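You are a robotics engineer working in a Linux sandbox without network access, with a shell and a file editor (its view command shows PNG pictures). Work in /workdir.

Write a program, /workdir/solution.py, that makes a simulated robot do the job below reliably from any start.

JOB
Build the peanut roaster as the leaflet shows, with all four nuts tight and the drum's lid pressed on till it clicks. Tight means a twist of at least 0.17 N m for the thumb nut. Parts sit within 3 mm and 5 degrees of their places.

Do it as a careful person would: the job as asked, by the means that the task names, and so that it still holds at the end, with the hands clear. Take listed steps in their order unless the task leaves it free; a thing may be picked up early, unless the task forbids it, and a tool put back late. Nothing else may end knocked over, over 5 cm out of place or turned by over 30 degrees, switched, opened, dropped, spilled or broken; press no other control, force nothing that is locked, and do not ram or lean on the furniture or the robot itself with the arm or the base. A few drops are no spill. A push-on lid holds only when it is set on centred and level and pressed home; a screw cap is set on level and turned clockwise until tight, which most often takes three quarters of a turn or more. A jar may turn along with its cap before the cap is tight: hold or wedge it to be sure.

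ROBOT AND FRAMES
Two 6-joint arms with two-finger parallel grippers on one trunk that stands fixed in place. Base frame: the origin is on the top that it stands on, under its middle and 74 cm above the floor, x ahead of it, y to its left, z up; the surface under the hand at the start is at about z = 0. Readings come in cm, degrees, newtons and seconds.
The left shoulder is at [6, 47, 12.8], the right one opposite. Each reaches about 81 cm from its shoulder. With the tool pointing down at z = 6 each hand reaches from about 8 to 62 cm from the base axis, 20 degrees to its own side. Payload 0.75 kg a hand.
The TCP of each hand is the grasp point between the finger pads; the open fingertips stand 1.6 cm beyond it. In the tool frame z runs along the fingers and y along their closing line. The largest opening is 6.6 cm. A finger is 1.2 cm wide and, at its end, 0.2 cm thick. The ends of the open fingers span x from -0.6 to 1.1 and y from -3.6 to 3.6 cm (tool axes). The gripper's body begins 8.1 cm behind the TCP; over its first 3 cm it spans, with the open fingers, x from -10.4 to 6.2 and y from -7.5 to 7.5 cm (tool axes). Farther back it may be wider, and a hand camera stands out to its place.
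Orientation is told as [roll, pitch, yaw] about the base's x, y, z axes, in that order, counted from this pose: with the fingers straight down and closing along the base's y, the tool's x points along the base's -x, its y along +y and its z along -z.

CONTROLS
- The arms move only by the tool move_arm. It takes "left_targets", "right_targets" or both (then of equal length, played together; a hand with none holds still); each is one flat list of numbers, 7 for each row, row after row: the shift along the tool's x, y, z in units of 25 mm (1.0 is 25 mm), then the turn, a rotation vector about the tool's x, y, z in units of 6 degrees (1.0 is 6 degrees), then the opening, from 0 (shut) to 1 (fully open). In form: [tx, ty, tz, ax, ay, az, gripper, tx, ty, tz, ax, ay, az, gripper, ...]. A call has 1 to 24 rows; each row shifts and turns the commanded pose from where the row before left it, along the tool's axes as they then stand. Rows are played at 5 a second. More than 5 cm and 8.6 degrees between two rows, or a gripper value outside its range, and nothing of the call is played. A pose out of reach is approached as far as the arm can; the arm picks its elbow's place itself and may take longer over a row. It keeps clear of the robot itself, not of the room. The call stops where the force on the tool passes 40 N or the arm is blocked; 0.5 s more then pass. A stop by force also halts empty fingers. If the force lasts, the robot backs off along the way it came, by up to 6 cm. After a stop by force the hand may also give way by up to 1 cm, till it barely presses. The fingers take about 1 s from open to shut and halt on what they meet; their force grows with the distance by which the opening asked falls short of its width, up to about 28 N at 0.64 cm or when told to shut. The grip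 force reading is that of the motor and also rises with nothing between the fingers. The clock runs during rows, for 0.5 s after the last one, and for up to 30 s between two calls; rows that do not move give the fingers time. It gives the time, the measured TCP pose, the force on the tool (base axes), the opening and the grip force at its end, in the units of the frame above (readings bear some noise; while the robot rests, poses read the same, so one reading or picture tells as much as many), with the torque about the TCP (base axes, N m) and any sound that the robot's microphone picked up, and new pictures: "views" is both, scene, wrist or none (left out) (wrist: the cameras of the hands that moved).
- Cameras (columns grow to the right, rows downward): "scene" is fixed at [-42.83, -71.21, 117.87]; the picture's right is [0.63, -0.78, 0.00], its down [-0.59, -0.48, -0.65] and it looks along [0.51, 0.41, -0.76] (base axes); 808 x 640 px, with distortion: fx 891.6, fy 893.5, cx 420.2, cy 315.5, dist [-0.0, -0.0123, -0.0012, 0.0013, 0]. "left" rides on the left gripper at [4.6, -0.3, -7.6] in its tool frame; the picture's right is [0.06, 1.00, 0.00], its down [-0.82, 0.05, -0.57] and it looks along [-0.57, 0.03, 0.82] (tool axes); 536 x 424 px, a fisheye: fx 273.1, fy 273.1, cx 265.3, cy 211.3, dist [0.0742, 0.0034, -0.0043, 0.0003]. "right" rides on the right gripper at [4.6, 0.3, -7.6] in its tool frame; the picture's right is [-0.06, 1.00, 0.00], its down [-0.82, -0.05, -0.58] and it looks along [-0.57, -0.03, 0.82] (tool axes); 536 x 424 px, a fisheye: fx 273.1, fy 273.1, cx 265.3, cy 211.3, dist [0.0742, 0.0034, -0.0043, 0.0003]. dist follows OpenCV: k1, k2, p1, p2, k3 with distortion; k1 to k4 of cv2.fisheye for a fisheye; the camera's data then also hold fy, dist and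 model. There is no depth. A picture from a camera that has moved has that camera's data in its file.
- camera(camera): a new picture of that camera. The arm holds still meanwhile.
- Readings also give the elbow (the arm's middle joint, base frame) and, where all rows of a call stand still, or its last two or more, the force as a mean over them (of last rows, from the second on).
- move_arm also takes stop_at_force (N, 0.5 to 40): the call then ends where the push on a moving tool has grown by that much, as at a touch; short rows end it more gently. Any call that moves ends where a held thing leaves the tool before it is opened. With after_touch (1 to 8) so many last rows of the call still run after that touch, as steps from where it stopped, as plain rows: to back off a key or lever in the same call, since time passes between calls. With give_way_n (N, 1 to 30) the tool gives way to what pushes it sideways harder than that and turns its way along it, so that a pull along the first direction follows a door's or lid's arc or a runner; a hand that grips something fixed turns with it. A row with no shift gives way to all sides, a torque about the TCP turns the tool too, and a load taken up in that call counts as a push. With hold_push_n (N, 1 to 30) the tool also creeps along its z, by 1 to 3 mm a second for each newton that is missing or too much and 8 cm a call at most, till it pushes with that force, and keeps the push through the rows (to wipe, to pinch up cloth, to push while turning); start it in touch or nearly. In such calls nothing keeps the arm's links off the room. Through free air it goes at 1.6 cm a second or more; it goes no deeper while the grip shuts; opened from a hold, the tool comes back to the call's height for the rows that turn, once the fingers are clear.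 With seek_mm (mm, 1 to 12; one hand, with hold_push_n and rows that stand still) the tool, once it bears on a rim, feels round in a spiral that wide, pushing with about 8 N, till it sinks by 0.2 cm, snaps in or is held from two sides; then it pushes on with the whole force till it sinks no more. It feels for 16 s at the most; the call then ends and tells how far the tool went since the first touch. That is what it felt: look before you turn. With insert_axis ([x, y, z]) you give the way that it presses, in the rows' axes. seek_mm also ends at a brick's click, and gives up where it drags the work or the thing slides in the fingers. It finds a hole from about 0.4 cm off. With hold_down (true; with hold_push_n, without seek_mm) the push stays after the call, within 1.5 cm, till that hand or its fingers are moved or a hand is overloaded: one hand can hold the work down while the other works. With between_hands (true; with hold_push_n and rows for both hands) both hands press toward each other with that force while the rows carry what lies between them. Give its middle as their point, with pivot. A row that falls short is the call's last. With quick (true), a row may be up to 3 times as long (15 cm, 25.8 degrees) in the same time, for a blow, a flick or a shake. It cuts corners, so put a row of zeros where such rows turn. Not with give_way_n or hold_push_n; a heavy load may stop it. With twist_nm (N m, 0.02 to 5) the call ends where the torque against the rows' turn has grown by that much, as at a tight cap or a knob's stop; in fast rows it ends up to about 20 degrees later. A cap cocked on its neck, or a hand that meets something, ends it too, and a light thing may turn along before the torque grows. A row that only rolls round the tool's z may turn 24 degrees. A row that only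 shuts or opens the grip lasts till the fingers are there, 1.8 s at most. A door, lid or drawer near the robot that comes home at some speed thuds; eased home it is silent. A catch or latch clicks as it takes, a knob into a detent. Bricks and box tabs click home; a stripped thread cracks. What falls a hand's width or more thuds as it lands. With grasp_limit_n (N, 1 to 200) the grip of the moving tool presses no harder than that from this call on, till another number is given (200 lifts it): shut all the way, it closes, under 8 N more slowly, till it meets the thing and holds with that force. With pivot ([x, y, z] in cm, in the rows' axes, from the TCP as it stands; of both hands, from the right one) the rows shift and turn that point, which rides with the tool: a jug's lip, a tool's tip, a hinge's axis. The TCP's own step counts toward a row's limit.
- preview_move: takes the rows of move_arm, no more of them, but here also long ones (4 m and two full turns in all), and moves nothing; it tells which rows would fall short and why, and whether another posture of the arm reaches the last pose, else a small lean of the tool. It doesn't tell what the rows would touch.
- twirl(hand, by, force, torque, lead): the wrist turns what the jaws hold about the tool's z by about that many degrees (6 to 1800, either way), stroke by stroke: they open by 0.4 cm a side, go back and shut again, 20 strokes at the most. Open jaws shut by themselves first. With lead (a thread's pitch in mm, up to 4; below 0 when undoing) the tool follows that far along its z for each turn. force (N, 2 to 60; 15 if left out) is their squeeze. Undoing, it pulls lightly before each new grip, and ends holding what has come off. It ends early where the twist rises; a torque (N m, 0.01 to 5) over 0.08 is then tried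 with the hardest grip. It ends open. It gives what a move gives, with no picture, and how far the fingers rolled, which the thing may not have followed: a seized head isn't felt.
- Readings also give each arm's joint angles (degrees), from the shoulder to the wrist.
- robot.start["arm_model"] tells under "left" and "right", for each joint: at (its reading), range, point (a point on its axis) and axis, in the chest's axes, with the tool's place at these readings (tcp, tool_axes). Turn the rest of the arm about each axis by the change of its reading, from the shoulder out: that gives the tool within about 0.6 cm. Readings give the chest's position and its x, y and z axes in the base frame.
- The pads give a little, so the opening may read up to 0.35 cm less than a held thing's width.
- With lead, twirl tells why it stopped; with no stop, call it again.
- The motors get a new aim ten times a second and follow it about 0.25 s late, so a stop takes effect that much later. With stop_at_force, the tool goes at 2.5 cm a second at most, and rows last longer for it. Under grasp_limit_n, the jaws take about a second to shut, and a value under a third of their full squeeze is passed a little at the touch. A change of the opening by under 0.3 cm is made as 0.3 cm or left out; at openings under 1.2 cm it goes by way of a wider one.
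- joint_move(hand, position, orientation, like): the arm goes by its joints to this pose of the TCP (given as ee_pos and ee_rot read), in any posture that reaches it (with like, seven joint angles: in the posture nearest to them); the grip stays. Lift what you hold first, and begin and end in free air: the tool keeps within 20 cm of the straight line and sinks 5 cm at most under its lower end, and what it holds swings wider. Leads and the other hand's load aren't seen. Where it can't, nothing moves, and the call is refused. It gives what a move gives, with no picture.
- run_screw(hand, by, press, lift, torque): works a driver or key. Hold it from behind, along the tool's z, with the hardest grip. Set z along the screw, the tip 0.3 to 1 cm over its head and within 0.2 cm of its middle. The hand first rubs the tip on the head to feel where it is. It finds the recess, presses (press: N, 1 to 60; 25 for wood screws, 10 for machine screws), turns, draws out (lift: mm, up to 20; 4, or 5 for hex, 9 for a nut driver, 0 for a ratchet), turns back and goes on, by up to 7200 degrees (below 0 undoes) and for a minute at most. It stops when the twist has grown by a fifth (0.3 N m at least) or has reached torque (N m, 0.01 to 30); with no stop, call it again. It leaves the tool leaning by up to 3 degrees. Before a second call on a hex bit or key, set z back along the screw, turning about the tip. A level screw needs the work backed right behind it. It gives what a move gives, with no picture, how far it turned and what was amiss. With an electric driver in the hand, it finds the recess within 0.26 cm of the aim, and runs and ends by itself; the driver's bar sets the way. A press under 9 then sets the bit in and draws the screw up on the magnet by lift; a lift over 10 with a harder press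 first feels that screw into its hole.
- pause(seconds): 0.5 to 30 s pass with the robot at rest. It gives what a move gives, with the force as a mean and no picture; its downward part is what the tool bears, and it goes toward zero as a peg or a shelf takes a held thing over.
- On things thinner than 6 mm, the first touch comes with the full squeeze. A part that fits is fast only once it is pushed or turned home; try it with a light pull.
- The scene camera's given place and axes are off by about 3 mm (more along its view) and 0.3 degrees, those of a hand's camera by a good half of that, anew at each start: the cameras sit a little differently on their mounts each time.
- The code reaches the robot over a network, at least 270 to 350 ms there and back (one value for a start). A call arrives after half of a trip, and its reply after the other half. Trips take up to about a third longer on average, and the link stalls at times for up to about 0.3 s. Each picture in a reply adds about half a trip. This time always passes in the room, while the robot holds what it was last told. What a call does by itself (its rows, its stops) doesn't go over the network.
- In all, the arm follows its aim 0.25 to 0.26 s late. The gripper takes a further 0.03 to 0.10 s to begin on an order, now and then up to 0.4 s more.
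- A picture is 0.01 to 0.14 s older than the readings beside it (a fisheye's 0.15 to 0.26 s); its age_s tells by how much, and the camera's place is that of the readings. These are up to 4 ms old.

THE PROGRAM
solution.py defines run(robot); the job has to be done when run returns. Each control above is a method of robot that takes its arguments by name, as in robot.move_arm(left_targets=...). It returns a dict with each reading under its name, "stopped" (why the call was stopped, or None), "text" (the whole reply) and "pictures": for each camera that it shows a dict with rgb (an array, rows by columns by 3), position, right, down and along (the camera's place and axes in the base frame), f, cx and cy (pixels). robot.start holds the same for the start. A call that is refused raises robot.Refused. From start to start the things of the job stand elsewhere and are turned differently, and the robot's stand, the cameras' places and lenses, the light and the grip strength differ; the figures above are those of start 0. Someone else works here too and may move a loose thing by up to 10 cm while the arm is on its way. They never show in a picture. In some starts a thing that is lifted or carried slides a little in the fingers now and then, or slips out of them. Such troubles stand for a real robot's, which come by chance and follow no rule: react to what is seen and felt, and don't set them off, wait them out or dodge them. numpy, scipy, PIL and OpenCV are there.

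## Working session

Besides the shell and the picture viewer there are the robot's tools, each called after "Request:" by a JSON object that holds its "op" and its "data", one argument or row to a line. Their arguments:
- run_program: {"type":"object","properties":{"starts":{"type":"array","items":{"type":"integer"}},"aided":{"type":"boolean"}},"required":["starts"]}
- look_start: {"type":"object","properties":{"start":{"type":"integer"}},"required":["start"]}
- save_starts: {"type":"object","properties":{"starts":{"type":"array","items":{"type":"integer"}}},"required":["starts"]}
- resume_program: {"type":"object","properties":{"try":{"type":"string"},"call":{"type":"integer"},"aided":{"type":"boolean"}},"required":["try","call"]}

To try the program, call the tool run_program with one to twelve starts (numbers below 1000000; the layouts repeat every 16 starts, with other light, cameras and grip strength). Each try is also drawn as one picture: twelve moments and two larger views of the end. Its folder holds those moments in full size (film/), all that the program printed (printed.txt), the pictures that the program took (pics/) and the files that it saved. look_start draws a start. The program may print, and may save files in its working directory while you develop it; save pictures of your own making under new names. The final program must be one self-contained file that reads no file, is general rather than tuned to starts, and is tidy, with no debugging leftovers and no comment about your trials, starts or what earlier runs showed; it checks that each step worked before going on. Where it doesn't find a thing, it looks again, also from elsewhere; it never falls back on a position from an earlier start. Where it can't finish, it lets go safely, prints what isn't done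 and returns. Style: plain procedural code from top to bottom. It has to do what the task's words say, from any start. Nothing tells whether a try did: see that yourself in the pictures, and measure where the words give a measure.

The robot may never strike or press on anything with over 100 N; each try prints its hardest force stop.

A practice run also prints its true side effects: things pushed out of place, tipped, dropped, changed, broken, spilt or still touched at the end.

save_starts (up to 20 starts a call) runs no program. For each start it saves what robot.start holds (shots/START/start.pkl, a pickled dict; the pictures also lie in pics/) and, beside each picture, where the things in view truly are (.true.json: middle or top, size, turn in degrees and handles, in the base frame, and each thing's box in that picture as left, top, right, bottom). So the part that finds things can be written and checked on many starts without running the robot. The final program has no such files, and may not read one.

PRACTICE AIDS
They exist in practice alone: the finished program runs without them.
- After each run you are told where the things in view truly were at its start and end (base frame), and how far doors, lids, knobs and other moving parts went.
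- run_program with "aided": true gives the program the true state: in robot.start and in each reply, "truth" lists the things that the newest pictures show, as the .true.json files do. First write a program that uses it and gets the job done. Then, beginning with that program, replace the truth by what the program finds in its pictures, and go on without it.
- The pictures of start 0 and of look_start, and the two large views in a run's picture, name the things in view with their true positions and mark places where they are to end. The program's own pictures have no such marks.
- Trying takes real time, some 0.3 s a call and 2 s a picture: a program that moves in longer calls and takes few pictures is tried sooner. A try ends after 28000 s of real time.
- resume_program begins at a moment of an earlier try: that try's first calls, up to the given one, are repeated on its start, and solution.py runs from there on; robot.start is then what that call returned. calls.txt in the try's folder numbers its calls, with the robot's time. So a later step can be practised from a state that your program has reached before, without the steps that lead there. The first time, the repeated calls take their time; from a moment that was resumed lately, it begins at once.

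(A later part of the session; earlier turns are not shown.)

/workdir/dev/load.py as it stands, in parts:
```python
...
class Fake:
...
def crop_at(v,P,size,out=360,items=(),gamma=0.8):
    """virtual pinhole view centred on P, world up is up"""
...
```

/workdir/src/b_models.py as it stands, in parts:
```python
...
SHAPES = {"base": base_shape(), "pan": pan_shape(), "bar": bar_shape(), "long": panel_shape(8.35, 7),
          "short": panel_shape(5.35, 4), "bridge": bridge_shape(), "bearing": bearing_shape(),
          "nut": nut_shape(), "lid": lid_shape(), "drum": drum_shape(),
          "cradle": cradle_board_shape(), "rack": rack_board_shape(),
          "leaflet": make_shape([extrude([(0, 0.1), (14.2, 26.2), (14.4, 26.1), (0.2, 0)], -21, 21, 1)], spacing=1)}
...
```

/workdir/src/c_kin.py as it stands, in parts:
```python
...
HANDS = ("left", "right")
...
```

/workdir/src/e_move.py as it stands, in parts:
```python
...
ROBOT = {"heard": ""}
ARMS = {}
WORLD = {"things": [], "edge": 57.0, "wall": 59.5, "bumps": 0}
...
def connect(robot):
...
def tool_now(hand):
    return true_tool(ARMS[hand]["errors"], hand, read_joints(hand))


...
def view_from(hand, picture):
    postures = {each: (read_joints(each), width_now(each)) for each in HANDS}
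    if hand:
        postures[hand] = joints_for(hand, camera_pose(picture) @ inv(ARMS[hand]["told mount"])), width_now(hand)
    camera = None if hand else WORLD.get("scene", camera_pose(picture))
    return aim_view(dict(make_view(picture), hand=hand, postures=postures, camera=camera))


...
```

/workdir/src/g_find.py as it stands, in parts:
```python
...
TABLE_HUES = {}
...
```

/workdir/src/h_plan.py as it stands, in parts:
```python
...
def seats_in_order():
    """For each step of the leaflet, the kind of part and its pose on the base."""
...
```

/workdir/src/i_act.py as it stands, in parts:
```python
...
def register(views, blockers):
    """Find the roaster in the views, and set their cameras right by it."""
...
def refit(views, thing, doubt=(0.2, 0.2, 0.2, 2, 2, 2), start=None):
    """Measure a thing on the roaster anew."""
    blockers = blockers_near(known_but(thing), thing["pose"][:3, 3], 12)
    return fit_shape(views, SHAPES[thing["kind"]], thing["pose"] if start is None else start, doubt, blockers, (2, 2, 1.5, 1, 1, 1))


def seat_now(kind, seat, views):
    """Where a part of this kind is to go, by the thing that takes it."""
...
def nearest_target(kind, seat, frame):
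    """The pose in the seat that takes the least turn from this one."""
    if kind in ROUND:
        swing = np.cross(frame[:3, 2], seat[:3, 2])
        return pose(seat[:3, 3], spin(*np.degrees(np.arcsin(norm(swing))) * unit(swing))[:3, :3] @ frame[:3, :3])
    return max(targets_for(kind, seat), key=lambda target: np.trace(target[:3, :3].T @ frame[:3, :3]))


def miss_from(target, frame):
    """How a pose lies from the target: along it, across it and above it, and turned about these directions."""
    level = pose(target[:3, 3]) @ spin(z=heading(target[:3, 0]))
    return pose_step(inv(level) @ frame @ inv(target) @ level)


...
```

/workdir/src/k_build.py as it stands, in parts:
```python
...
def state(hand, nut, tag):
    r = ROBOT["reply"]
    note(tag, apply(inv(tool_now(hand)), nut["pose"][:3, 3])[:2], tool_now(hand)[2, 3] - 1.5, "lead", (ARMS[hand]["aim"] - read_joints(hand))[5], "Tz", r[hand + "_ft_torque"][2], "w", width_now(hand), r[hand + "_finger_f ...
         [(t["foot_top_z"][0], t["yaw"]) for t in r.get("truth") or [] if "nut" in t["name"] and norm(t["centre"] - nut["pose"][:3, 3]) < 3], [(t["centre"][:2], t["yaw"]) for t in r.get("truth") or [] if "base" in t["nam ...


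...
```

```bash
cd /workdir && grep -hE '\] (s[0-9]\.|t[0-9])|NUT H|RESULT nut' runs/020_start12/notes.txt | cut -c1-130 | awk 'NR<=70'
```

```text
[632 1084s] RESULT nut 0.62 387 [-0.04  0.05 -0.11  0.13  1.12  0.  ]
[650 1143s] s7.55 [0.77 0.38] 7.98 lead 1.70 Tz 0.19 w 2.20 12.80 [(7.4, -18.0)] [([34.3, -0.6], -94.0)] []
[655 1150s] t0,20 [0.55 0.32] 7.82 lead 1.07 Tz 0.11 w 2.12 29.90 [(7.4, -44.0)] [([34.3, -0.6], -94.0)] []
[656 1152s] t0,27 [0.59 0.37] 7.80 lead 1.19 Tz 0.13 w 2.12 29.90 [(7.4, -51.0)] [([34.3, -0.6], -94.0)] []
[657 1153s] t0,34 [0.63 0.36] 7.77 lead 1.40 Tz 0.16 w 2.12 30.40 [(7.4, -57.0)] [([34.3, -0.6], -94.0)] []
[658 1154s] t0,41 [0.7  0.35] 7.80 lead 1.33 Tz 0.16 w 2.12 29.90 [(7.4, -64.0)] [([34.3, -0.6], -94.0)] []
[659 1155s] t0,48 [0.74 0.34] 7.79 lead 1.70 Tz 0.21 w 2.15 30.00 [(7.4, -71.0)] [([34.3, -0.6], -94.0)] []
[665 1163s] t1,35 [0.56 0.33] 7.75 lead 1.38 Tz 0.13 w 2.12 29.70 [(7.4, -103.0)] [([34.3, -0.6], -94.0)] []
[670 1171s] t2,20 [0.81 0.28] 7.68 lead 1.10 Tz 0.15 w 2.12 29.90 [(7.4, -136.0)] [([34.4, -0.6], -94.0)] []
[671 1172s] t2,27 [0.85 0.3 ] 7.67 lead 1.86 Tz 0.21 w 2.12 30.10 [(7.4, -142.0)] [([34.4, -0.6], -94.0)] []
[672 1173s] t2,31 [0.9 0.3] 7.66 lead 1.70 Tz 0.21 w 2.12 29.90 [(7.4, -145.0)] [([34.4, -0.6], -94.0)] []
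[673 1174s] t2,35 [0.95 0.29] 7.68 lead 1.50 Tz 0.20 w 2.12 29.90 [(7.4, -149.0)] [([34.4, -0.6], -94.0)] []
[674 1175s] t2,39 [0.96 0.3 ] 7.68 lead 1.65 Tz 0.20 w 2.12 29.80 [(7.4, -153.0)] [([34.4, -0.6], -94.0)] []
[675 1176s] t2,43 [0.98 0.29] 7.67 lead 1.60 Tz 0.19 w 2.12 29.60 [(7.4, -156.0)] [([34.4, -0.6], -94.0)] []
[676 1178s] t2,50 [1.03 0.27] 7.63 lead 1.86 Tz 0.30 w 2.12 29.90 [(7.4, -163.0)] [([34.4, -0.6], -94.0)] []
[681 1185s] t3,20 [0.49 0.18] 7.58 lead 1.16 Tz 0.12 w 2.12 29.90 [(7.4, 137.0)] [([34.4, -0.6], -94.0)] []
[682 1186s] t3,27 [0.5  0.22] 7.56 lead 1.15 Tz 0.16 w 2.12 30.00 [(7.4, 130.0)] [([34.4, -0.5], -94.0)] []
[683 1187s] t3,34 [0.52 0.22] 7.57 lead 1.18 Tz 0.18 w 2.12 29.90 [(7.4, 123.0)] [([34.4, -0.5], -94.0)] []
[684 1188s] t3,41 [0.55 0.22] 7.57 lead 1.28 Tz 0.16 w 2.12 30.00 [(7.4, 116.0)] [([34.4, -0.5], -94.0)] []
[685 1189s] t3,48 [0.56 0.24] 7.53 lead 1.19 Tz 0.15 w 2.12 29.60 [(7.4, 109.0)] [([34.4, -0.5], -94.0)] []
[690 1197s] t4,20 [0.55 0.16] 7.59 lead 0.89 Tz 0.12 w 2.12 30.00 [(7.4, 47.0)] [([34.4, -0.5], -94.0)] []
[691 1198s] t4,27 [0.62 0.18] 7.60 lead 1.14 Tz 0.15 w 2.12 30.30 [(7.4, 40.0)] [([34.4, -0.5], -94.0)] []
[692 1199s] t4,34 [0.58 0.18] 7.59 lead 1.51 Tz 0.15 w 2.12 29.80 [(7.4, 33.0)] [([34.4, -0.5], -94.0)] []
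[693 1200s] t4,41 [0.66 0.19] 7.60 lead 1.18 Tz 0.13 w 2.12 30.00 [(7.4, 26.0)] [([34.4, -0.5], -93.0)] []
[698 1207s] t5,20 [0.63 0.12] 7.51 lead 1.08 Tz 0.14 w 2.12 30.10 [(7.3, -42.0)] [([34.4, -0.5], -93.0)] []
[699 1208s] t5,27 [0.65 0.13] 7.49 lead 1.08 Tz 0.14 w 2.12 30.20 [(7.3, -49.0)] [([34.4, -0.5], -93.0)] []
[700 1210s] t5,34 [0.66 0.16] 7.51 lead 1.30 Tz 0.16 w 2.12 29.90 [(7.3, -56.0)] [([34.4, -0.5], -93.0)] []
[701 1211s] t5,41 [0.7  0.14] 7.47 lead 1.12 Tz 0.18 w 2.15 30.30 [(7.3, -64.0)] [([34.4, -0.5], -93.0)] []
[702 1212s] t5,48 [0.71 0.13] 7.48 lead 1.15 Tz 0.19 w 2.15 30.10 [(7.3, -71.0)] [([34.4, -0.5], -93.0)] []
[707 1220s] t6,20 [0.55 0.1 ] 7.41 lead 1.04 Tz 0.11 w 2.30 30.00 [(7.3, -114.0)] [([34.4, -0.5], -93.0)] []
[708 1221s] t6,27 [0.55 0.09] 7.43 lead 0.77 Tz 0.12 w 2.30 30.00 [(7.3, -122.0)] [([34.4, -0.5], -93.0)] []
[709 1222s] t6,34 [0.57 0.11] 7.43 lead 1.10 Tz 0.16 w 2.30 30.00 [(7.3, -128.0)] [([34.4, -0.5], -93.0)] []
[710 1223s] t6,41 [0.58 0.12] 7.43 lead 0.81 Tz 0.11 w 2.30 30.10 [(7.3, -136.0)] [([34.4, -0.5], -93.0)] []
[715 1230s] t7,20 [0.6  0.08] 7.42 lead 1.34 Tz 0.15 w 2.12 29.40 [(7.3, -179.0)] [([34.4, -0.5], -93.0)] []
[716 1231s] t7,27 [0.62 0.08] 7.43 lead 1.37 Tz 0.19 w 2.12 29.20 [(7.3, 174.0)] [([34.4, -0.5], -93.0)] []
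[717 1232s] t7,34 [0.64 0.08] 7.42 lead 1.21 Tz 0.13 w 2.12 30.00 [(7.3, 167.0)] [([34.4, -0.5], -93.0)] []
[723 1241s] t8,27 [0.49 0.08] 7.38 lead 0.94 Tz 0.11 w 2.30 30.20 [(7.3, 149.0)] [([34.5, -0.5], -93.0)] []
[724 1242s] t8,34 [0.49 0.08] 7.37 lead 0.99 Tz 0.11 w 2.30 30.20 [(7.3, 142.0)] [([34.5, -0.5], -93.0)] []
[729 1250s] t9,20 [0.67 0.04] 7.48 lead 1.16 Tz 0.14 w 2.12 30.30 [(7.3, 134.0)] [([34.5, -0.5], -93.0)] []
[730 1251s] t9,27 [0.67 0.07] 7.50 lead 1.01 Tz 0.12 w 2.12 29.90 [(7.3, 127.0)] [([34.5, -0.5], -93.0)] []
[731 1252s] t9,34 [0.68 0.07] 7.47 lead 1.61 Tz 0.19 w 2.12 29.80 [(7.3, 121.0)] [([34.5, -0.5], -93.0)] []
[732 1253s] t9,41 [0.69 0.07] 7.48 lead 1.21 Tz 0.13 w 2.12 30.40 [(7.3, 114.0)] [([34.5, -0.5], -93.0)] []
[736 1259s] t10,5 [0.47 0.02] 7.47 lead 1.03 Tz 0.11 w 2.12 29.50 [(7.3, 150.0)] [([34.5, -0.5], -93.0)] []
[737 1260s] t10,12 [0.46 0.02] 7.44 lead 1.06 Tz 0.12 w 2.12 29.80 [(7.3, 143.0)] [([34.5, -0.5], -93.0)] []
[739 1262s] t10,34 [0.48 0.03] 7.46 lead 1.00 Tz 0.12 w 2.12 29.80 [(7.3, 121.0)] [([34.5, -0.5], -93.0)] []
[745 1271s] t11,35 [0.48 0.03] 7.39 lead 1.01 Tz 0.13 w 2.12 29.80 [(7.3, 120.0)] [([34.5, -0.5], -93.0)] []
[749 1274s] NUT HEIGHT 7.29 0.67
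[766 1321s] s7.28 [1.88 0.13] 7.46 lead 0.89 Tz 0.04 w 1.98 0.90 [] [([33.5, -1.1], -98.0)] []
[783 1343s] RESULT nut 0.67 181 [-0.02  0.17 -0.23 -0.06 -0.24 -0.02]
[800 1396s] NUT HEIGHT 7.00 0.65
[806 1406s] s6.98 [ 0.02 -0.11] 7.53 lead 0.80 Tz 0.03 w 3.27 0.10 [] [([33.4, -1.2], -99.0)] []
[808 1410s] t0,-25 [0.07 0.05] 7.35 lead 3.05 Tz 0.39 w 2.15 29.90 [] [([33.4, -1.2], -99.0)] []
[812 1413s] NUT HEIGHT 7.10 0.63
[852 1488s] RESULT nut 0.64 362 [ 0.02 -0.07 -0.04 -0.44 -1.9   0.03]
[866 1536s] s7.59 [0.75 0.4 ] 7.79 lead 1.82 Tz 0.18 w 2.17 14.60 [] [([33.1, -1.5], -97.0)] []
[900 1585s] t5,5 [0.61 0.51] 7.56 lead 0.91 Tz 0.11 w 2.27 30.80 [] [([33.1, -1.5], -97.0)] []
[901 1586s] t5,12 [0.68 0.49] 7.56 lead 1.43 Tz 0.15 w 2.27 30.10 [] [([33.1, -1.5], -97.0)] []
[902 1587s] t5,19 [0.74 0.49] 7.56 lead 1.58 Tz 0.12 w 2.27 30.20 [] [([33.1, -1.4], -97.0)] []
[903 1588s] t5,26 [0.8  0.45] 7.55 lead 1.09 Tz 0.14 w 2.27 29.20 [] [([33.1, -1.4], -97.0)] []
[904 1590s] t5,33 [0.84 0.41] 7.56 lead 1.54 Tz 0.16 w 2.27 30.00 [] [([33.1, -1.4], -97.0)] []
[905 1591s] t5,40 [0.81 0.37] 7.55 lead 1.20 Tz 0.11 w 2.27 29.50 [] [([33.1, -1.4], -97.0)] []
[910 1598s] t6,20 [0.6  0.46] 7.53 lead 1.28 Tz 0.11 w 2.17 29.40 [] [([33.1, -1.4], -97.0)] []
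[911 1599s] t6,27 [0.65 0.44] 7.52 lead 1.39 Tz 0.12 w 2.15 29.50 [] [([33.1, -1.4], -97.0)] []
[912 1600s] t6,34 [0.69 0.39] 7.52 lead 1.26 Tz 0.16 w 2.15 30.10 [] [([33.1, -1.4], -97.0)] []
[913 1601s] t6,41 [0.73 0.35] 7.52 lead 1.07 Tz 0.11 w 2.15 30.20 [] [([33.1, -1.4], -97.0)] []
[917 1608s] t7,5 [0.94 0.47] 7.50 lead 1.33 Tz 0.15 w 2.12 29.90 [] [([33.1, -1.4], -97.0)] []
[918 1609s] t7,12 [1.03 0.45] 7.47 lead 1.52 Tz 0.12 w 2.12 29.50 [] [([33.1, -1.4], -97.0)] []
[919 1610s] t7,19 [1.07 0.43] 7.45 lead 1.50 Tz 0.17 w 2.12 30.60 [] [([33.1, -1.4], -97.0)] []
[920 1611s] t7,26 [1.11 0.42] 7.47 lead 1.84 Tz 0.24 w 2.12 30.30 [] [([33.1, -1.4], -97.0)] []
[921 1612s] t7,30 [1.14 0.4 ] 7.47 lead 1.91 Tz 0.25 w 2.12 30.00 [] [([33.1, -1.4], -97.0)] []
```

```bash
cd /workdir && cat > dev/n.sh <<'EOF'
#!/bin/sh
# notes of a run between two call numbers, compact
awk -v a=$2 -v b=$3 '{n=substr($1,2)+0; if(n>=a&&n<=b) print}' /workdir/runs/$1/notes.txt | grep -vE "${X:-cam (left|right)|\] base }" | sed -E 's/ +/ /g; s/\[ /[/g; s/ \]/]/g; s/ aim-q.*dq \[[^]]*\]//; s/([ [-])0\./\1./g' | cut -c1-${W:-130}
EOF
dev/n.sh 020_start12 180 252; dev/n.sh 020_start3 186 221
```

```text
[180 344s] CHECKPOINT ('done', 'bar')
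[180 344s] PICK long right [40.6 -17.13 1.03] 1.30 final w .30
[182 349s] look long merit .86 .62 moved [-.06 .01 -.02 .31 -.17 -.17]
[185 353s] look long merit .96 .65 moved [-.12 -.02 .05 -.63 1.38 .05]
[185 353s] reach long [-.02 . -.03 -.69 -1.42 -.12] [-.5, .4, 1.7]
[186 355s] shut long .23 29.50
[191 368s] q [48.01 29.28 66.48 11.8 69.56 -42.25]
[193 368s] held long .60 1649 grip change [.07 -.1 .08 -.42 -1.74 .43] [.61]
[193 368s] off [.1 -.1 8.37 .07 -2.04 -.02]
[194 373s] near [-.07 .34 5.71 -.31 .14 -.25] [-.06 .12 .14 .8 -.13 -.46]
[195 375s] slide None 4.75 -> [-.02 .47 5.2 .28 .25 .02] F [-1.9, -2.2, 4.6] ([6.2, 11.3], 0, 87.0)
[196 376s] slide [. .25 .] 4.75 -> [.08 .27 5.17 -.21 .34 .08] F [-4.3, -4.7, 4.5] ([6.2, 11.3], 0, 87.0)
[197 378s] slide [. -.25 .] 4.75 -> [.23 -.01 4.98 -1.26 .61 .69] F [-3.4, -3.0, 3.5] ([5.9, 11.3], 2, 89.0)
[199 378s] held long .48 1535 grip change [-.01 .05 -.04 -.11 -.47 -.64] []
[199 378s] off [.26 .08 5.07 -1.31 .15 1.41]
[199 378s] ENDS [5.05 5.1]
[200 382s] slide [.12 .1 -.69] 4.77 -> [-.37 -.1 4.43 -.34 1.39 -.73] F [.6, .1, .2] ([5.2, 11.2], 3, 86.0)
[201 384s] slide [.12 -.1 .69] 4.77 -> [-.14 -.15 4.36 -.68 .77 .1] F [-3.0, -4.1, 3.5] ([5.0, 11.2], 4, 87.0)
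[202 387s] slide [.12 .1 -.69] 4.77 -> [-.13 -.22 4.34 .17 .18 -.86] F [-.2, -4.9, 3.7] ([4.9, 11.2], 4, 87.0)
[204 387s] held long .58 1511 grip change [-.08 . .01 -.9 -4.1 -.38] []
[204 387s] off [.2 -.13 4.6 .9 -3.92 -.18]
[204 387s] ENDS [5.17 4.03]
[205 391s] slide [-.12 .1 .69] 4.30 -> [.01 .15 4.22 1.18 -2.9 1.34] F [-2.1, -2.0, -.8] ([4.6, 10.9], 4, 87.0)
[206 394s] slide [-.12 -.1 -.69] 4.30 -> [-. . 4.11 1.28 -2.61 -.13] F [3.0, 2.1, .4] ([4.5, 10.7], 4, 87.0)
[207 396s] slide [-.12 .1 .69] 4.30 -> [-.01 .1 3.9 .76 -2.3 1.14] F [.6, 1.2, -.7] ([4.4, 10.4], 3, 87.0)
[209 396s] held long .60 1490 grip change [-.01 .05 -.02 1.34 -.26 .55] []
[209 396s] off [. .02 3.93 -.45 -2.57 .27]
[209 396s] ENDS [4.31 3.56]
[210 399s] home [.01 -.06 2.47 .24 .36 .16] [-7.7, -7.7, -1.1] ([3.3, 8.5], 0, 87.0)
[211 401s] home [.02 -.05 .78 .14 .64 .1] [-.9, -1.7, 2.4] ([1.7, 6.8], 0, 87.0)
[212 402s] home [.05 -.08 .08 .06 .33 .12] [-3.6, -6.8, 7.8] ([1.0, 6.1], 0, 87.0)
[214 402s] held long .60 1226 grip change [-.07 .08 -.74 .5 4.52 -.08] []
[214 402s] off [-.33 -.04 .55 -.44 4.85 .1]
[215 406s] TROUBLE the long did not go in
[218 410s] q [48.17 31.46 64.14 11.04 71.89 -41.45]
[220 410s] held long .62 1667 grip change [.09 -.21 .88 .42 -3.8 .25] [.6]
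[220 410s] off [.26 -.24 7.52 -.29 -4.01 -.14]
[221 414s] q [48.98 33.53 57.56 8.43 78.96 -39.35]
[223 414s] held long .62 1731 grip change [-.02 .05 -.11 -.58 .19 .46] []
[223 414s] off [-.05 -.2 8.74 .34 -.28 -.53]
[224 420s] near [.09 .48 5.97 -.23 .09 .27] [.02 -.5 1.32 .35 -.87 -.03]
[225 422s] slide None 4.75 -> [.08 .59 5.18 .24 .5 .29] F [-4.6, -5.7, 6.4] ([6.2, 11.3], 1, 88.0)
[226 424s] slide [. .25 .] 4.75 -> [.06 .52 5.15 -.38 .98 .16] F [-4.7, -5.5, 5.1] ([6.2, 11.3], 0, 88.0)
[227 425s] slide [. -.25 .] 4.75 -> [.21 .1 5.05 -1.64 .84 .31] F [-5.2, -3.8, 4.6] ([6.0, 11.3], 1, 88.0)
[228 427s] slide [.1 -.25 .] 4.71 -> [.19 -.09 4.95 -2.45 1.21 .46] F [-3.2, -.5, 6.2] ([5.9, 11.3], 2, 89.0)
[230 427s] held long .49 1572 grip change [.08 .07 -.03 -.5 -1.04 -.27] []
[230 427s] off [.16 .05 5.03 -1.99 .18 .84]
[230 427s] ENDS [5.01 5.06]
[231 431s] slide [.12 .1 -.69] 4.73 -> [-.39 -.09 4.43 -.78 1.14 -1.02] F [-1.3, -.5, .8] ([5.2, 11.1], 3, 87.0)
[232 433s] slide [.12 -.1 .69] 4.73 -> [-.2 -.14 4.3 -.72 .23 -.1] F [-3.4, -3.8, 4.3] ([4.9, 11.2], 4, 87.0)
[233 435s] slide [.12 .1 -.69] 4.73 -> [-.17 -.2 4.23 -.34 -.06 -.92] F [-1.6, -3.4, 2.7] ([4.8, 11.2], 4, 87.0)
[235 435s] held long .59 1585 grip change [-.05 -.02 -.03 -1.16 -4.31 -.26] []
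[235 435s] off [.15 -.11 4.56 .74 -4.37 -.36]
[235 435s] ENDS [5.2 3.93]
[236 439s] slide [-.12 .1 .69] 4.26 -> [-.07 .07 4.25 .63 -3.36 1.1] F [-1.6, -2.2, -2.0] ([4.6, 10.8], 4, 87.0)
[237 442s] slide [-.12 -.1 -.69] 4.26 -> [-.05 .04 4.14 .44 -3.17 -.02] F [1.9, 3.3, 1.6] ([4.6, 10.6], 3, 87.0)
[238 444s] slide [-.12 .1 .69] 4.26 -> [-.06 .08 4.14 .29 -3.07 .75] F [-1.9, .1, -.7] ([4.6, 10.6], 3, 87.0)
[240 444s] held long .60 1543 grip change [-.05 . -.07 .84 -.43 .28] []
[240 444s] off [.01 .02 4.22 -.51 -3.51 .29]
[240 444s] ENDS [4.74 3.71]
[241 447s] home [.04 -.05 2.94 -.15 -.39 -.02] [-5.2, -6.9, -1.6] ([3.7, 8.9], 1, 87.0)
[242 449s] home [-.06 -.01 1.31 .03 .21 -.16] [-2.8, -3.9, -.7] ([2.1, 7.3], 1, 87.0)
[243 450s] home [.03 -.05 .15 -.16 .2 -.03] [-1.1, -1.3, 5.6] ([1.0, 6.1], 0, 87.0)
[245 450s] held long .57 1216 grip change [-.08 .1 -.92 .86 5.83 -.13] []
[245 450s] off [-.35 -.03 .74 -1.04 6.02 .07]
[246 454s] TROUBLE the long did not go in
[249 459s] q [49.29 33.79 59.09 8.28 76.51 -39.17]
[251 459s] held long .62 1699 grip change [.09 -.25 1.17 .47 -2.34 -.05] [.63]
[251 459s] off [.47 -.33 7.73 -.73 -2.98 -.31]
[251 459s] TROUBLE the long has slid in the fingers
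[186 341s] CHECKPOINT ('done', 'bar')
[186 341s] PICK long right [41.97 -22.77 .98] .92 final w .30
[188 344s] look long merit .79 .55 moved [.03 .12 -.01 1.11 .38 -.09]
[191 348s] look long merit .98 .61 moved [-. -.09 .02 -.98 1.42 .]
[191 348s] reach long [.1 -.05 -.08 -.79 -1.54 .37] [.6, .0, 2.9]
[192 350s] shut long .23 20.90
[197 365s] q [52.77 28.35 67.82 11.4 69.99 -42.72]
[199 365s] held long .57 1488 grip change [.2 .05 .06 -.26 -2.29 .19] [.58]
[199 365s] off [.05 -.06 8.22 -.09 -2.42 .23]
[200 369s] near [-.07 .4 5.79 -.12 .09 -.24] [-.04 -.01 .31 .98 -.47 -.49]
[201 371s] slide None 4.75 -> [-.17 .47 5.02 .26 .5 -.34] F [-2.8, -1.9, 2.5] ([6.2, 11.3], 0, 91.0)
[202 373s] slide [. .25 .] 4.75 -> [-.18 .12 4.79 -.63 .87 -.06] F [-4.1, -4.2, .3] ([5.9, 11.2], 1, 91.0)
[204 373s] held long .57 1528 grip change [-.09 -.01 -.24 -.1 -.04 .2] []
[204 373s] off [-.16 .09 5.03 -.48 .83 -.31]
[204 373s] ENDS [4.91 5.15]
[205 376s] slide [.12 .1 -.69] 4.73 -> [.07 -.03 4.86 -.67 .62 -.55] F [-2.4, -2.8, .1] ([5.7, 10.9], 1, 91.0)
[206 378s] slide [.12 -.1 .69] 4.73 -> [.06 -.03 4.44 -.47 .83 .2] F [-4.6, -4.7, -2.1] ([5.3, 10.6], 1, 91.0)
[207 380s] slide [.12 .1 -.69] 4.73 -> [-.04 .08 4.42 -. .95 -.68] F [-.1, .9, -.3] ([5.2, 10.6], 1, 91.0)
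[209 380s] held long .56 1489 grip change [.04 -.01 -. .34 -.05 -.73] []
[209 380s] off [-.06 .05 4.42 -.51 .9 -.04]
[209 380s] ENDS [4.29 4.55]
[210 384s] home [.06 -.06 3.1 -.08 . .18] [-.1, .0, 1.4] ([4.0, 9.1], 0, 91.0)
[211 385s] home [-.06 -.03 1.85 -.07 -.1 .1] [.3, .4, 1.0] ([2.7, 7.9], 0, 91.0)
[212 386s] home [-.02 -.02 .54 .04 -.01 .34] [-.2, .9, 1.3] ([1.4, 6.6], 0, 91.0)
[213 388s] home [.04 -.04 .06 -.26 -.22 -.03] [-1.9, -2.7, 5.8] ([1.0, 6.1], 0, 91.0)
[215 388s] held long .52 994 grip change [-.44 .07 -.57 .8 8.83 -.05] []
[215 388s] off [-.15 -.04 .79 -.98 8.62 -.22]
[216 392s] TROUBLE the long did not go in
[218 395s] q [50.79 25.04 75.78 17.57 61.41 -47.44]
[220 395s] held long .64 1528 grip change [.39 -.11 .78 .69 -8.95 -.17] [.63]
[220 395s] off [.25 -.28 7.8 -1.42 -9.14 -.3]
[220 395s] TROUBLE the long has slid in the fingers
```

```bash
cd /workdir && cat dev/load.py && cat src/d_see.py && ls runs/020_start12 | head -30; ls runs/020_start12/pics | sed -n '1,3p;100,104p'
```

```text
exec(open('/workdir/dev/off.py').read())
exec(open('/workdir/src/e_move.py').read());exec(open('/workdir/src/g_find.py').read())
def load_run(name):
    """-> log, list of (call number, camera, picture, reply before)"""
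    d=f'/workdir/runs/{name}'
    L=pickle.load(open(d+'/log.pkl','rb'))
    files={c:sorted(glob.glob(f'{d}/pics/*_{c}.png'),key=lambda f:int(os.path.basename(f).split('_')[0])) for c in ('left','right','scene')}
    def rgb(n,c):
        f=files[c].pop(0)
        return cv2.imread(f)[:,:,::-1].copy()
    for c,p in L['start']['pictures'].items(): p['rgb']=rgb(0,c)
    out=[];last=L['start']
    for i,(nm,kw,r) in enumerate(L['calls']):
        if 'time' in r: last=r
        for c,p in (r.get('pictures') or {}).items():
            p['rgb']=rgb(i+1,c);out.append((i+1,c,p,last,r))
    return L,out
class Fake:
    def __init__(s,start): s.start=start
def survey_views(name):
    L,P=load_run(name);connect(Fake(L['start']));V=[]
    for n,c,p,last,r in P:
        ROBOT['reply']=last;V.append(dict(view_from(None if c=='scene' else c,p),n=n,truth=r.get('truth')))
    return L,V
DEBUG=True
def truth_pose(t):
    return t
KINDS={'roaster base':'base','ash pan':'pan','grate bar':'bar','long side panel':'long','short end panel':'short','red bridge':'bridge','brass bearing':'bearing','roasting drum':'drum','thumb nut':'nut'}
def truth_pose(t):
    k=KINDS[t['name']];yaw=t['yaw']+(90 if k in('bridge','bearing') else 0)
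    return k,pose(t['centre'])@spin(z=yaw)@shift(*-SHAPES[k]['middle'])
def calibrated(st):
    L,V=survey_views(f'007_start{st}');B,A,C=pickle.load(open(f'/tmp/cal/{st}.pkl','rb'))
    for h in HANDS: ARMS[h]['mount'],ARMS[h]['errors']=A[h]
    V[-1]['camera']=C
    for v in V: aim_view(v)
    return B,V
def ortho(V,z,x,y,k=8,frame=np.eye(4),best=None):
    Y,X=np.meshgrid(np.arange(y[1],y[0],-1/k),np.arange(x[1],x[0],-1/k));P=apply(frame,np.stack([X,Y,0*Y+z],-1));ims=[];ws=[]
    for v in V:
        if not v['hand']: continue
        px=pixels_of(v,P).astype(np.float32);m=np.zeros((424,536),np.uint8)
        for s,f in v['robot']: m|=silhouette(v,s,f)
        m=cv2.dilate(m,np.ones((9,9),np.uint8))
        ok=in_picture(v,px,8)&(cv2.remap(m,px,None,cv2.INTER_NEAREST)==0)
        im=cv2.remap(v['lens']['rgb'],px,None,cv2.INTER_CUBIC).astype(np.float32)
        d=v['camera'][:3,3]-P;w=(d[...,2]/norm(d,axis=-1)**2)**6*ok
        ims.append(im);ws.append(w)
    ims=np.array(ims);ws=np.array(ws)
    return ((ims*ws[...,None]).sum(0)/(ws.sum(0)[...,None]+1e-30)).astype(np.uint8)
def grid(im,x,y,k,step=5):
    im=np.ascontiguousarray(im)
    for a in range(int(np.ceil(x[0]/step))*step,int(x[1]),step):
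        r=int((x[1]-a)*k);cv2.line(im,(0,r),(8,r),(255,255,0));cv2.putText(im,str(a),(10,r+4),0,0.35,(255,255,0))
    for a in range(int(np.ceil(y[0]/step))*step,int(y[1]),step):
        c=int((y[1]-a)*k);cv2.line(im,(c,0),(c,8),(255,255,0));cv2.putText(im,str(a),(c-8,20),0,0.35,(255,255,0))
    return im
def crop_at(v,P,size,out=360,items=(),gamma=0.8):
    """virtual pinhole view centred on P, world up is up"""
    eye=v['camera'][:3,3];f=unit(P-eye);r=unit(np.cross(f,UP));d=np.cross(f,r);dist=norm(P-eye)
    a=(np.arange(out)-out/2+.5)*size/out;U,W=np.meshgrid(a,a)
    px=pixels_of(v,P+U[...,None]*r+W[...,None]*d).astype(np.float32)
    im=cv2.remap((255*(v['lens']['rgb']/255.)**gamma).astype(np.uint8),px,None,cv2.INTER_CUBIC)
    for s,T,col in items:
        X=apply(T,s['points'][visible_edges(v,s,T)])-eye
        for p in np.c_[X@r,X@d]/(X@f)[:,None]*dist*out/size+out/2-.5: cv2.circle(im,(int(p[0]*16),int(p[1]*16)),12,col,-1,cv2.LINE_AA,4)
    return im
def seeing(V,P,n=4):
    c=[v for v in V if v['hand'] and in_picture(v,pixels_of(v,P[None]),30)[0] and unhidden(v,P[None],[])[0]]
    return sorted(c,key=lambda v:norm(v['camera'][:3,3]-P))[:n]
COL={'rack':(0,255,0),'cradle':(0,255,0),'leaflet':(0,255,0),'base':(0,255,0),'long':(255,255,0),'short':(0,255,255),'bar':(255,0,255),'drum':(255,0,0)}
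def show(V,W,P,size,n=3,out=360):
    P=np.array(P,float);it=[(SHAPES[t['kind']],t['pose'],COL.get(t['kind'],(255,255,255))) for t in W if norm(t['pose'][:3,3]-P)<size]
    return [crop_at(v,P,size,out,it) for v in seeing(V,P,n)]
def world(st): return pickle.load(open(f'/tmp/cal/w{st}.pkl','rb'))
def live(name):
    """views of a live run, with the calibration from its cache"""
    import hashlib
    L,P=load_run(name);connect(Fake(L['start']));s=L['start']
    key=hashlib.md5(repr([list(s["pictures"][c]["position"]) for c in ("scene","left","right")]+[s["pictures"]["scene"]["f"]]).encode()).hexdigest()[:10]
    w,arms,hues=pickle.load(open('/workdir/cache/%s.pkl'%key,'rb'));WORLD.update(w);TABLE_HUES.update(hues)
    for h in HANDS: ARMS[h].update(arms[h])
    V={}
    for n,c,p,last,r in P:
        ROBOT['reply']=last;V[n]=dict(view_from(None if c=='scene' else c,p),n=n,truth=r.get('truth'))
    return L,V
def tipcrop(V,n,hand,size=7,out=420,items=()):
    v=V[n];T=true_tool(ARMS[hand]['errors'],hand,v['postures'][hand][0]);im=crop_at(v,apply(T,[0.2,0,1]),size,out,items)
    cv2.putText(im,str(n),(5,20),0,0.6,(255,255,0),2);return im


# ---------------------------------------------------------------- fitting shapes to pictures
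# A view holds a picture, its lens, the camera's pose and the shapes of the robot in front of it.

BORDER = 100


def make_view(picture):
    tone = np.sqrt(picture["rgb"].astype(np.float32) / 255 + 0.02)
    return {"lens": picture, "tone": cv2.GaussianBlur(tone, (0, 0), 0.6)}


def pixels_of(view, points):
    return project(view["lens"], apply(inv(view["camera"]), points))


def in_picture(view, pixels, border=4):
    height, width = view["tone"].shape[:2]
    return np.all((pixels > border) & (pixels < [width - 1 - border, height - 1 - border]), axis=-1)


def unhidden(view, points, blockers, margin=0.04):
    """Which points neither the robot nor the blockers, pairs of shape and pose, hide."""
    free = np.ones(len(points), bool)
    for (shape, frame), grow in [(item, 0.08) for item in view["robot"]] + [(item, margin) for item in blockers]:
        local, eye = apply(inv(frame), points), apply(inv(frame), view["camera"][:3, 3])
        rays = local - eye
        nearest = eye + rays * np.clip(rays @ (shape["middle"] - eye) / np.sum(rays * rays, axis=1), 0, 1)[:, None]
        near = np.nonzero(free & (norm(nearest - shape["middle"], axis=1) < shape["radius"] + grow))[0]
        if len(near):
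            free[near] = ~hidden_by(shape, local[near], eye, grow)
    return free


def visible_edges(view, shape, frame, blockers=(), most=3000):
    """The numbers of the shape's edge samples that show in the view, thinned to about so many at most."""
    eye = apply(inv(frame), view["camera"][:3, 3])
    sight = eye - shape["points"]
    one, two = np.sum(shape["one"] * sight, axis=1) > 0, np.sum(shape["two"] * sight, axis=1) > 0
    seen = np.nonzero(np.where(shape["smooth"], one != two, one | two))[0]
    seen = seen[in_picture(view, pixels_of(view, apply(frame, shape["points"][seen])))]
    seen = seen[::max(1, len(seen) // most)]
    seen = seen[unhidden(view, apply(frame, shape["points"][seen]), blockers)]
    return seen[~hidden_by(shape, shape["points"][seen], eye, -0.012)]


def edge_lines(view, shape, frame, seen):
    """Pixels, normals and lengths in the picture of edge samples."""
    pixels = pixels_of(view, apply(frame, shape["points"][seen]))
    run = (pixels_of(view, apply(frame, shape["points"][seen] + 0.01 * shape["along"][seen])) - pixels) / 0.01
    return pixels, unit(run)[:, ::-1] * [-1, 1], norm(run, axis=1) * shape["length"][seen]


def match_edges(view, pixels, normals, spread):
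    """How far along each normal the likeliest edge of the picture lies, and how sure that is."""
    steps = np.arange(-np.ceil(2.5 * spread) - 1, np.ceil(2.5 * spread) + 1.1, 0.5)
    profile = 0
    for aside in (-1, 0, 1):
        where = (pixels + aside * normals[:, ::-1] * [-1, 1])[:, None] + steps[None, :, None] * normals[:, None]
        profile = profile + cv2.remap(view["tone"], where.astype(np.float32), None, cv2.INTER_CUBIC, borderMode=cv2.BORDER_REPLICATE) / 3
    slope = norm(profile[:, 2:] - profile[:, :-2], axis=2)
    before, here, after = slope[:, :-2], slope[:, 1:-1], slope[:, 2:]
    peak = (here > before) & (here >= after) & (here > 0.01)
    offsets = steps[2:-2] + 0.25 * peak * (before - after) / np.minimum(before - 2 * here + after, -1e-9)
    merit = peak * here ** 1.5 / (here ** 1.5 + 0.05 ** 1.5) * np.exp(-0.5 * (offsets / spread) ** 2)
    best = np.arange(len(pixels)), merit.argmax(axis=1)
    return offsets[best], merit[best]


def fit_shape(views, shape, frame, doubt, blockers=(), spreads=(4, 3, 2, 1.5, 1, 1), prior=None, axes=np.eye(3)):
    """Move the shape till its edges lie on those of the views.

    doubt says how far it may be from the prior pose, in cm and degrees along and about the axes.
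    Gives the pose, how well its edges were found, the length of edge in view and the information on the pose.
    """
    prior = frame if prior is None else prior
    axes = np.kron(np.eye(2), axes.T @ prior[:3, :3])
    firmness = axes.T @ np.diag(1 / np.array(doubt, float) ** 2) @ axes
    nudges = [step_pose(row) for row in np.diag([0.001] * 3 + [0.01] * 3)]
    for turn, spread in enumerate(spreads):
        slopes, misses, merits, lengths = [np.zeros((0, 6))], [[]], [[]], [[]]
        if turn % 2 == 0:
            shown = [visible_edges(view, shape, frame, blockers) for view in views]
        for view, seen in zip(views, shown):
            if len(seen):
                pixels, normals, length = edge_lines(view, shape, frame, seen)
                offsets, merit = match_edges(view, pixels, normals, spread)
                moved = pixels_of(view, np.array([apply(frame @ nudge, shape["points"][seen]) for nudge in nudges]))
                slopes.append(np.sum((moved - pixels) * normals, axis=2).T / ([0.001] * 3 + [0.01] * 3))
                misses.append(offsets), merits.append(merit), lengths.append(np.minimum(length, 6))
        slopes, misses, merits, lengths = (np.concatenate(rows) for rows in (slopes, misses, merits, lengths))
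        step, off = np.zeros(6), pose_step(inv(prior) @ frame)
        for _ in range(5):
            weights = merits * lengths / (1 + (2 * (misses - slopes @ step) / spread) ** 2) / (4 * spread)
            information = (slopes.T * weights) @ slopes
            step = np.linalg.solve(information + firmness, (slopes.T * weights) @ misses - firmness @ off)
        frame = frame @ step_pose(step)
    return {"pose": frame, "score": merits @ lengths / (lengths.sum() + 20), "length": lengths.sum(), "information": information}


def silhouette(view, shape, frame):
    """The shape's outline filled in, as a mask of the view."""
    mask = np.zeros(view["tone"].shape[:2], np.uint8)
    pixels = np.round(pixels_of(view, apply(frame, shape["corners"])) * 8).clip(-3e4, 3e4).astype(np.int32)
    for solid in np.split(pixels, shape["splits"]):
        cv2.fillConvexPoly(mask, cv2.convexHull(solid), 1, shift=3)
    return mask


def grown(mask, pixels):
    return cv2.dilate(mask, np.ones((2 * pixels + 1, 2 * pixels + 1), np.uint8))


def edge_maps(view):
    """For eight directions, how much of an edge across that direction each pixel shows, with a blank border."""
    if "maps" not in view:
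        tone = cv2.GaussianBlur(view["tone"], (0, 0), 0.8)
        dx, dy = cv2.Sobel(tone, -1, 1, 0) / 4, cv2.Sobel(tone, -1, 0, 1) / 4
        slopes = [norm(np.float32(np.cos(angle)) * dx + np.float32(np.sin(angle)) * dy, axis=2) for angle in np.arange(8) * np.pi / 8]
        clear = [np.maximum(slopes[k] - 1.5 * slopes[k - 4], 0) for k in range(8)]
        maps = np.array([cv2.GaussianBlur(255 * edge / (edge + 0.04), (0, 0), 1.2) for edge in clear], np.uint8)
        view["maps"] = np.pad(maps, ((0, 0), (BORDER, BORDER), (BORDER, BORDER)))
    return view["maps"]


def slide_merits(view, shape, frame, reach, colour=None, blockers=()):
    """How well the shape fits when slid across the picture by up to reach pixels, and how much of it shows.

    colour is a map of the picture, from -1 where it has not the shape's colour to 1 where it has.
    """
    seen = visible_edges(view, shape, frame, blockers, most=200)
    if len(seen) < 5:
        return np.zeros((2 * reach + 1, 2 * reach + 1), np.float32), 1e-6
    pixels, normals, lengths = edge_lines(view, shape, frame, seen)
    ways = np.round(np.arctan2(normals[:, 1], normals[:, 0]) / np.pi * 8).astype(int) % 8
    x, y = np.round(pixels).astype(int).T + BORDER - reach
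    windows = np.lib.stride_tricks.sliding_window_view(edge_maps(view), (2 * reach + 1, 2 * reach + 1), axis=(1, 2))
    merits = np.einsum("i,ijk", (lengths / lengths.sum() / 255).astype(np.float32), windows[ways, y, x])
    if colour is not None:
        inside = silhouette(view, shape, frame)
        left, top, width, height = np.add(cv2.boundingRect(inside), [BORDER - 4, BORDER - 4, 8, 8])
        inside = np.pad(inside, BORDER)[top:top + height, left:left + width]
        ring = grown(inside, 4) - grown(inside, 1)
        stencil = (inside / max(inside.sum(), 1) - 0.5 * ring / max(ring.sum(), 1)).astype(np.float32)
        around = cv2.getRectSubPix(colour, (width + 2 * reach, height + 2 * reach), (left + width / 2 - 0.5 - BORDER, top + height / 2 - 0.5 - BORDER))
        merits += 0.1 * cv2.matchTemplate(around, stencil, cv2.TM_CCORR)
    return merits, lengths.mean() * len(seen)


def slide_shape(view, shape, frame, reach, colour=None):
    """Slide the shape across one picture to where it fits best; gives the merit and the pose."""
    merits, _ = slide_merits(view, shape, frame, reach, colour)
    down, right = np.unravel_index(merits.argmax(), merits.shape)
    start, end = rays_of(view["lens"], pixels_of(view, apply(frame, shape["middle"])) + [[0, 0], [right - reach, down - reach]])
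    swing = view["camera"] @ spin(*np.degrees(np.cross(start, end))) @ inv(view["camera"])
    return merits.max(), swing @ frame


def slide_jointly(views, maps, shape, frame, reach, rises, blockers=()):
    """Shift the shape by up to reach cm along the table, and by one of the rises, to where it fits all views best."""
    steps = np.arange(-reach, reach + 0.01, max(0.12, reach / 40))
    shifts = np.stack(np.meshgrid(steps, steps, rises, indexing="ij"), axis=-1).reshape(len(steps), -1, 3)
    total, weights = 0, 0
    for view, colour in zip(views, maps):
        centre, *nudged = pixels_of(view, apply(frame, shape["middle"]) + np.vstack([np.zeros(3), np.eye(3) * 0.1]))
        slides = shifts @ ((nudged - centre) * 10)
        span = int(min(np.abs(slides).max() + 1, BORDER))
        merits, length = slide_merits(view, shape, frame, span, colour, blockers)
        total = total + length ** 0.5 * cv2.remap(merits, (slides + span).astype(np.float32), None, cv2.INTER_LINEAR)
        weights += length ** 0.5
    return total.max() / weights, shift(*shifts[np.unravel_index(total.argmax(), total.shape)]) @ frame
calls.txt
dump_215.pkl
dump_246.pkl
dump_251.pkl
dump_267.pkl
dump_288.pkl
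dump_308.pkl
dump_352.pkl
dump_357.pkl
dump_386.pkl
dump_406.pkl
dump_411.pkl
dump_45.pkl
dump_749.pkl
dump_772.pkl
dump_774.pkl
dump_800.pkl
dump_926.pkl
film
film.png
log.pkl
notes.txt
pics
printed.txt
solution.py
survey.pkl
000_left.json
000_left.png
000_right.json
1057_right.png
1059_left.json
1059_left.png
1060_right.json
1060_right.png
```

```bash
cd /workdir && cat > dev/replay.py <<'EOF'
"""load a run's views and a dump; all src loaded"""
import glob,pickle,os,sys
for _f in sorted(glob.glob('/workdir/src/[a-y]_*.py')): exec(open(_f).read())
exec(open('/workdir/dev/state.py').read())
_t=open('/workdir/dev/load.py').read().split('\n',2)[2];exec(_t)
np.set_printoptions(suppress=True,linewidth=220,precision=2)
VERB=[1]
def note(*w):
    if VERB[0]: print(*[("%.2f"%x) if isinstance(x,float) else x for x in w])
class Run:
    def __init__(s,name):
        s.d=f'/workdir/runs/{name}';s.L=pickle.load(open(s.d+'/log.pkl','rb'));s.files={}
        fs={c:sorted(glob.glob(f'{s.d}/pics/*_{c}.png'),key=lambda f:int(os.path.basename(f).split('_')[0])) for c in ('left','right','scene')}
        for c,p in s.L['start']['pictures'].items(): p['rgb']=cv2.imread(fs[c].pop(0))[:,:,::-1].copy()
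        last=s.L['start'];s.replies={0:last}
        for i,(nm,kw,r) in enumerate(s.L['calls']):
            if 'time' in r: last=r
            s.replies[i+1]=last
            for c,p in (r.get('pictures') or {}).items(): s.files[i+1]=(c,p,fs[c].pop(0),r)
        connect(Fake(s.L['start']));DEVLOG['calls']=s.L['calls']
    def dump(s,n):
        w,arms,hues,r=pickle.load(open(f'{s.d}/dump_{n}.pkl','rb'))
        WORLD.update(w);TABLE_HUES.update(hues)
        for h in HANDS: ARMS[h].update(arms[h])
        ROBOT['reply']=s.replies[n]
    def at(s,n): ROBOT['reply']=s.replies[n]
    def view(s,n):
        c,p,f,r=s.files[n];p=dict(p,rgb=cv2.imread(f)[:,:,::-1].copy());s.at(n)
        return dict(view_from(None if c=='scene' else c,p),n=n,truth=r.get('truth'))
    def truth(s,n,word):
        for k in range(n,0,-1):
            t=[t for t in s.L['calls'][k-1][2].get('truth') or [] if word in t['name']]
            if t: return t
DEVLOG={'calls':[]}
def save(name,ims,cols=None):
    cols=cols or len(ims);ims=list(ims)+[np.zeros_like(ims[0])]*(-len(ims)%cols)
    cv2.imwrite(f'/workdir/viz/{name}.png',np.vstack([np.hstack(ims[i:i+cols]) for i in range(0,len(ims),cols)])[:,:,::-1])
EOF
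cat > /tmp/a.py <<'EOF'
exec(open('/workdir/dev/replay.py').read())
R=Run('020_start12');R.dump(215);V=[R.view(213),R.view(214)];hand='right'
part=ARMS[hand]['held']['part'];wrong=tool_now(hand)@ARMS[hand]['held']['grip']
seat=seats_in_order()[5][1]
register(V,[(SHAPES['long'],wrong)])
tg=nearest_target('long',seat_now('long',seat,V),wrong)
part['pose']=tg
f=refit(V,part,(0.3,0.3,0.3,3,3,3));print(f['score'],f['length'],miss_from(tg,f['pose']))
g=refit(V,part,(0.3,0.3,0.3,3,3,3),wrong);print(g['score'],g['length'],miss_from(tg,g['pose']))
ims=[]
for T in (f['pose'],g['pose']):
    for v in V: ims.append(crop_at(v,tg[:3,3]+[0,0,3],22,600,[(SHAPES['long'],T,(255,255,0))]))
save('a',ims,2)
EOF
python /tmp/a.py
```

```text
base 0.56 [ 0. -0.  0.]
  cam right 0.50 3429 [ 0.02  0.03  0.03  0.29 -0.28 -0.05]
  cam left 0.54 3378 [ 0.04  0.   -0.    0.03 -0.12  0.02]
0.6000470636957255 1191.852371776737 [-0.04 -0.02  0.08 -0.43  0.58  0.21]
0.5972204959042096 1238.620868344566 [-0.37 -0.02  0.54 -0.45  5.03  0.2 ]
```

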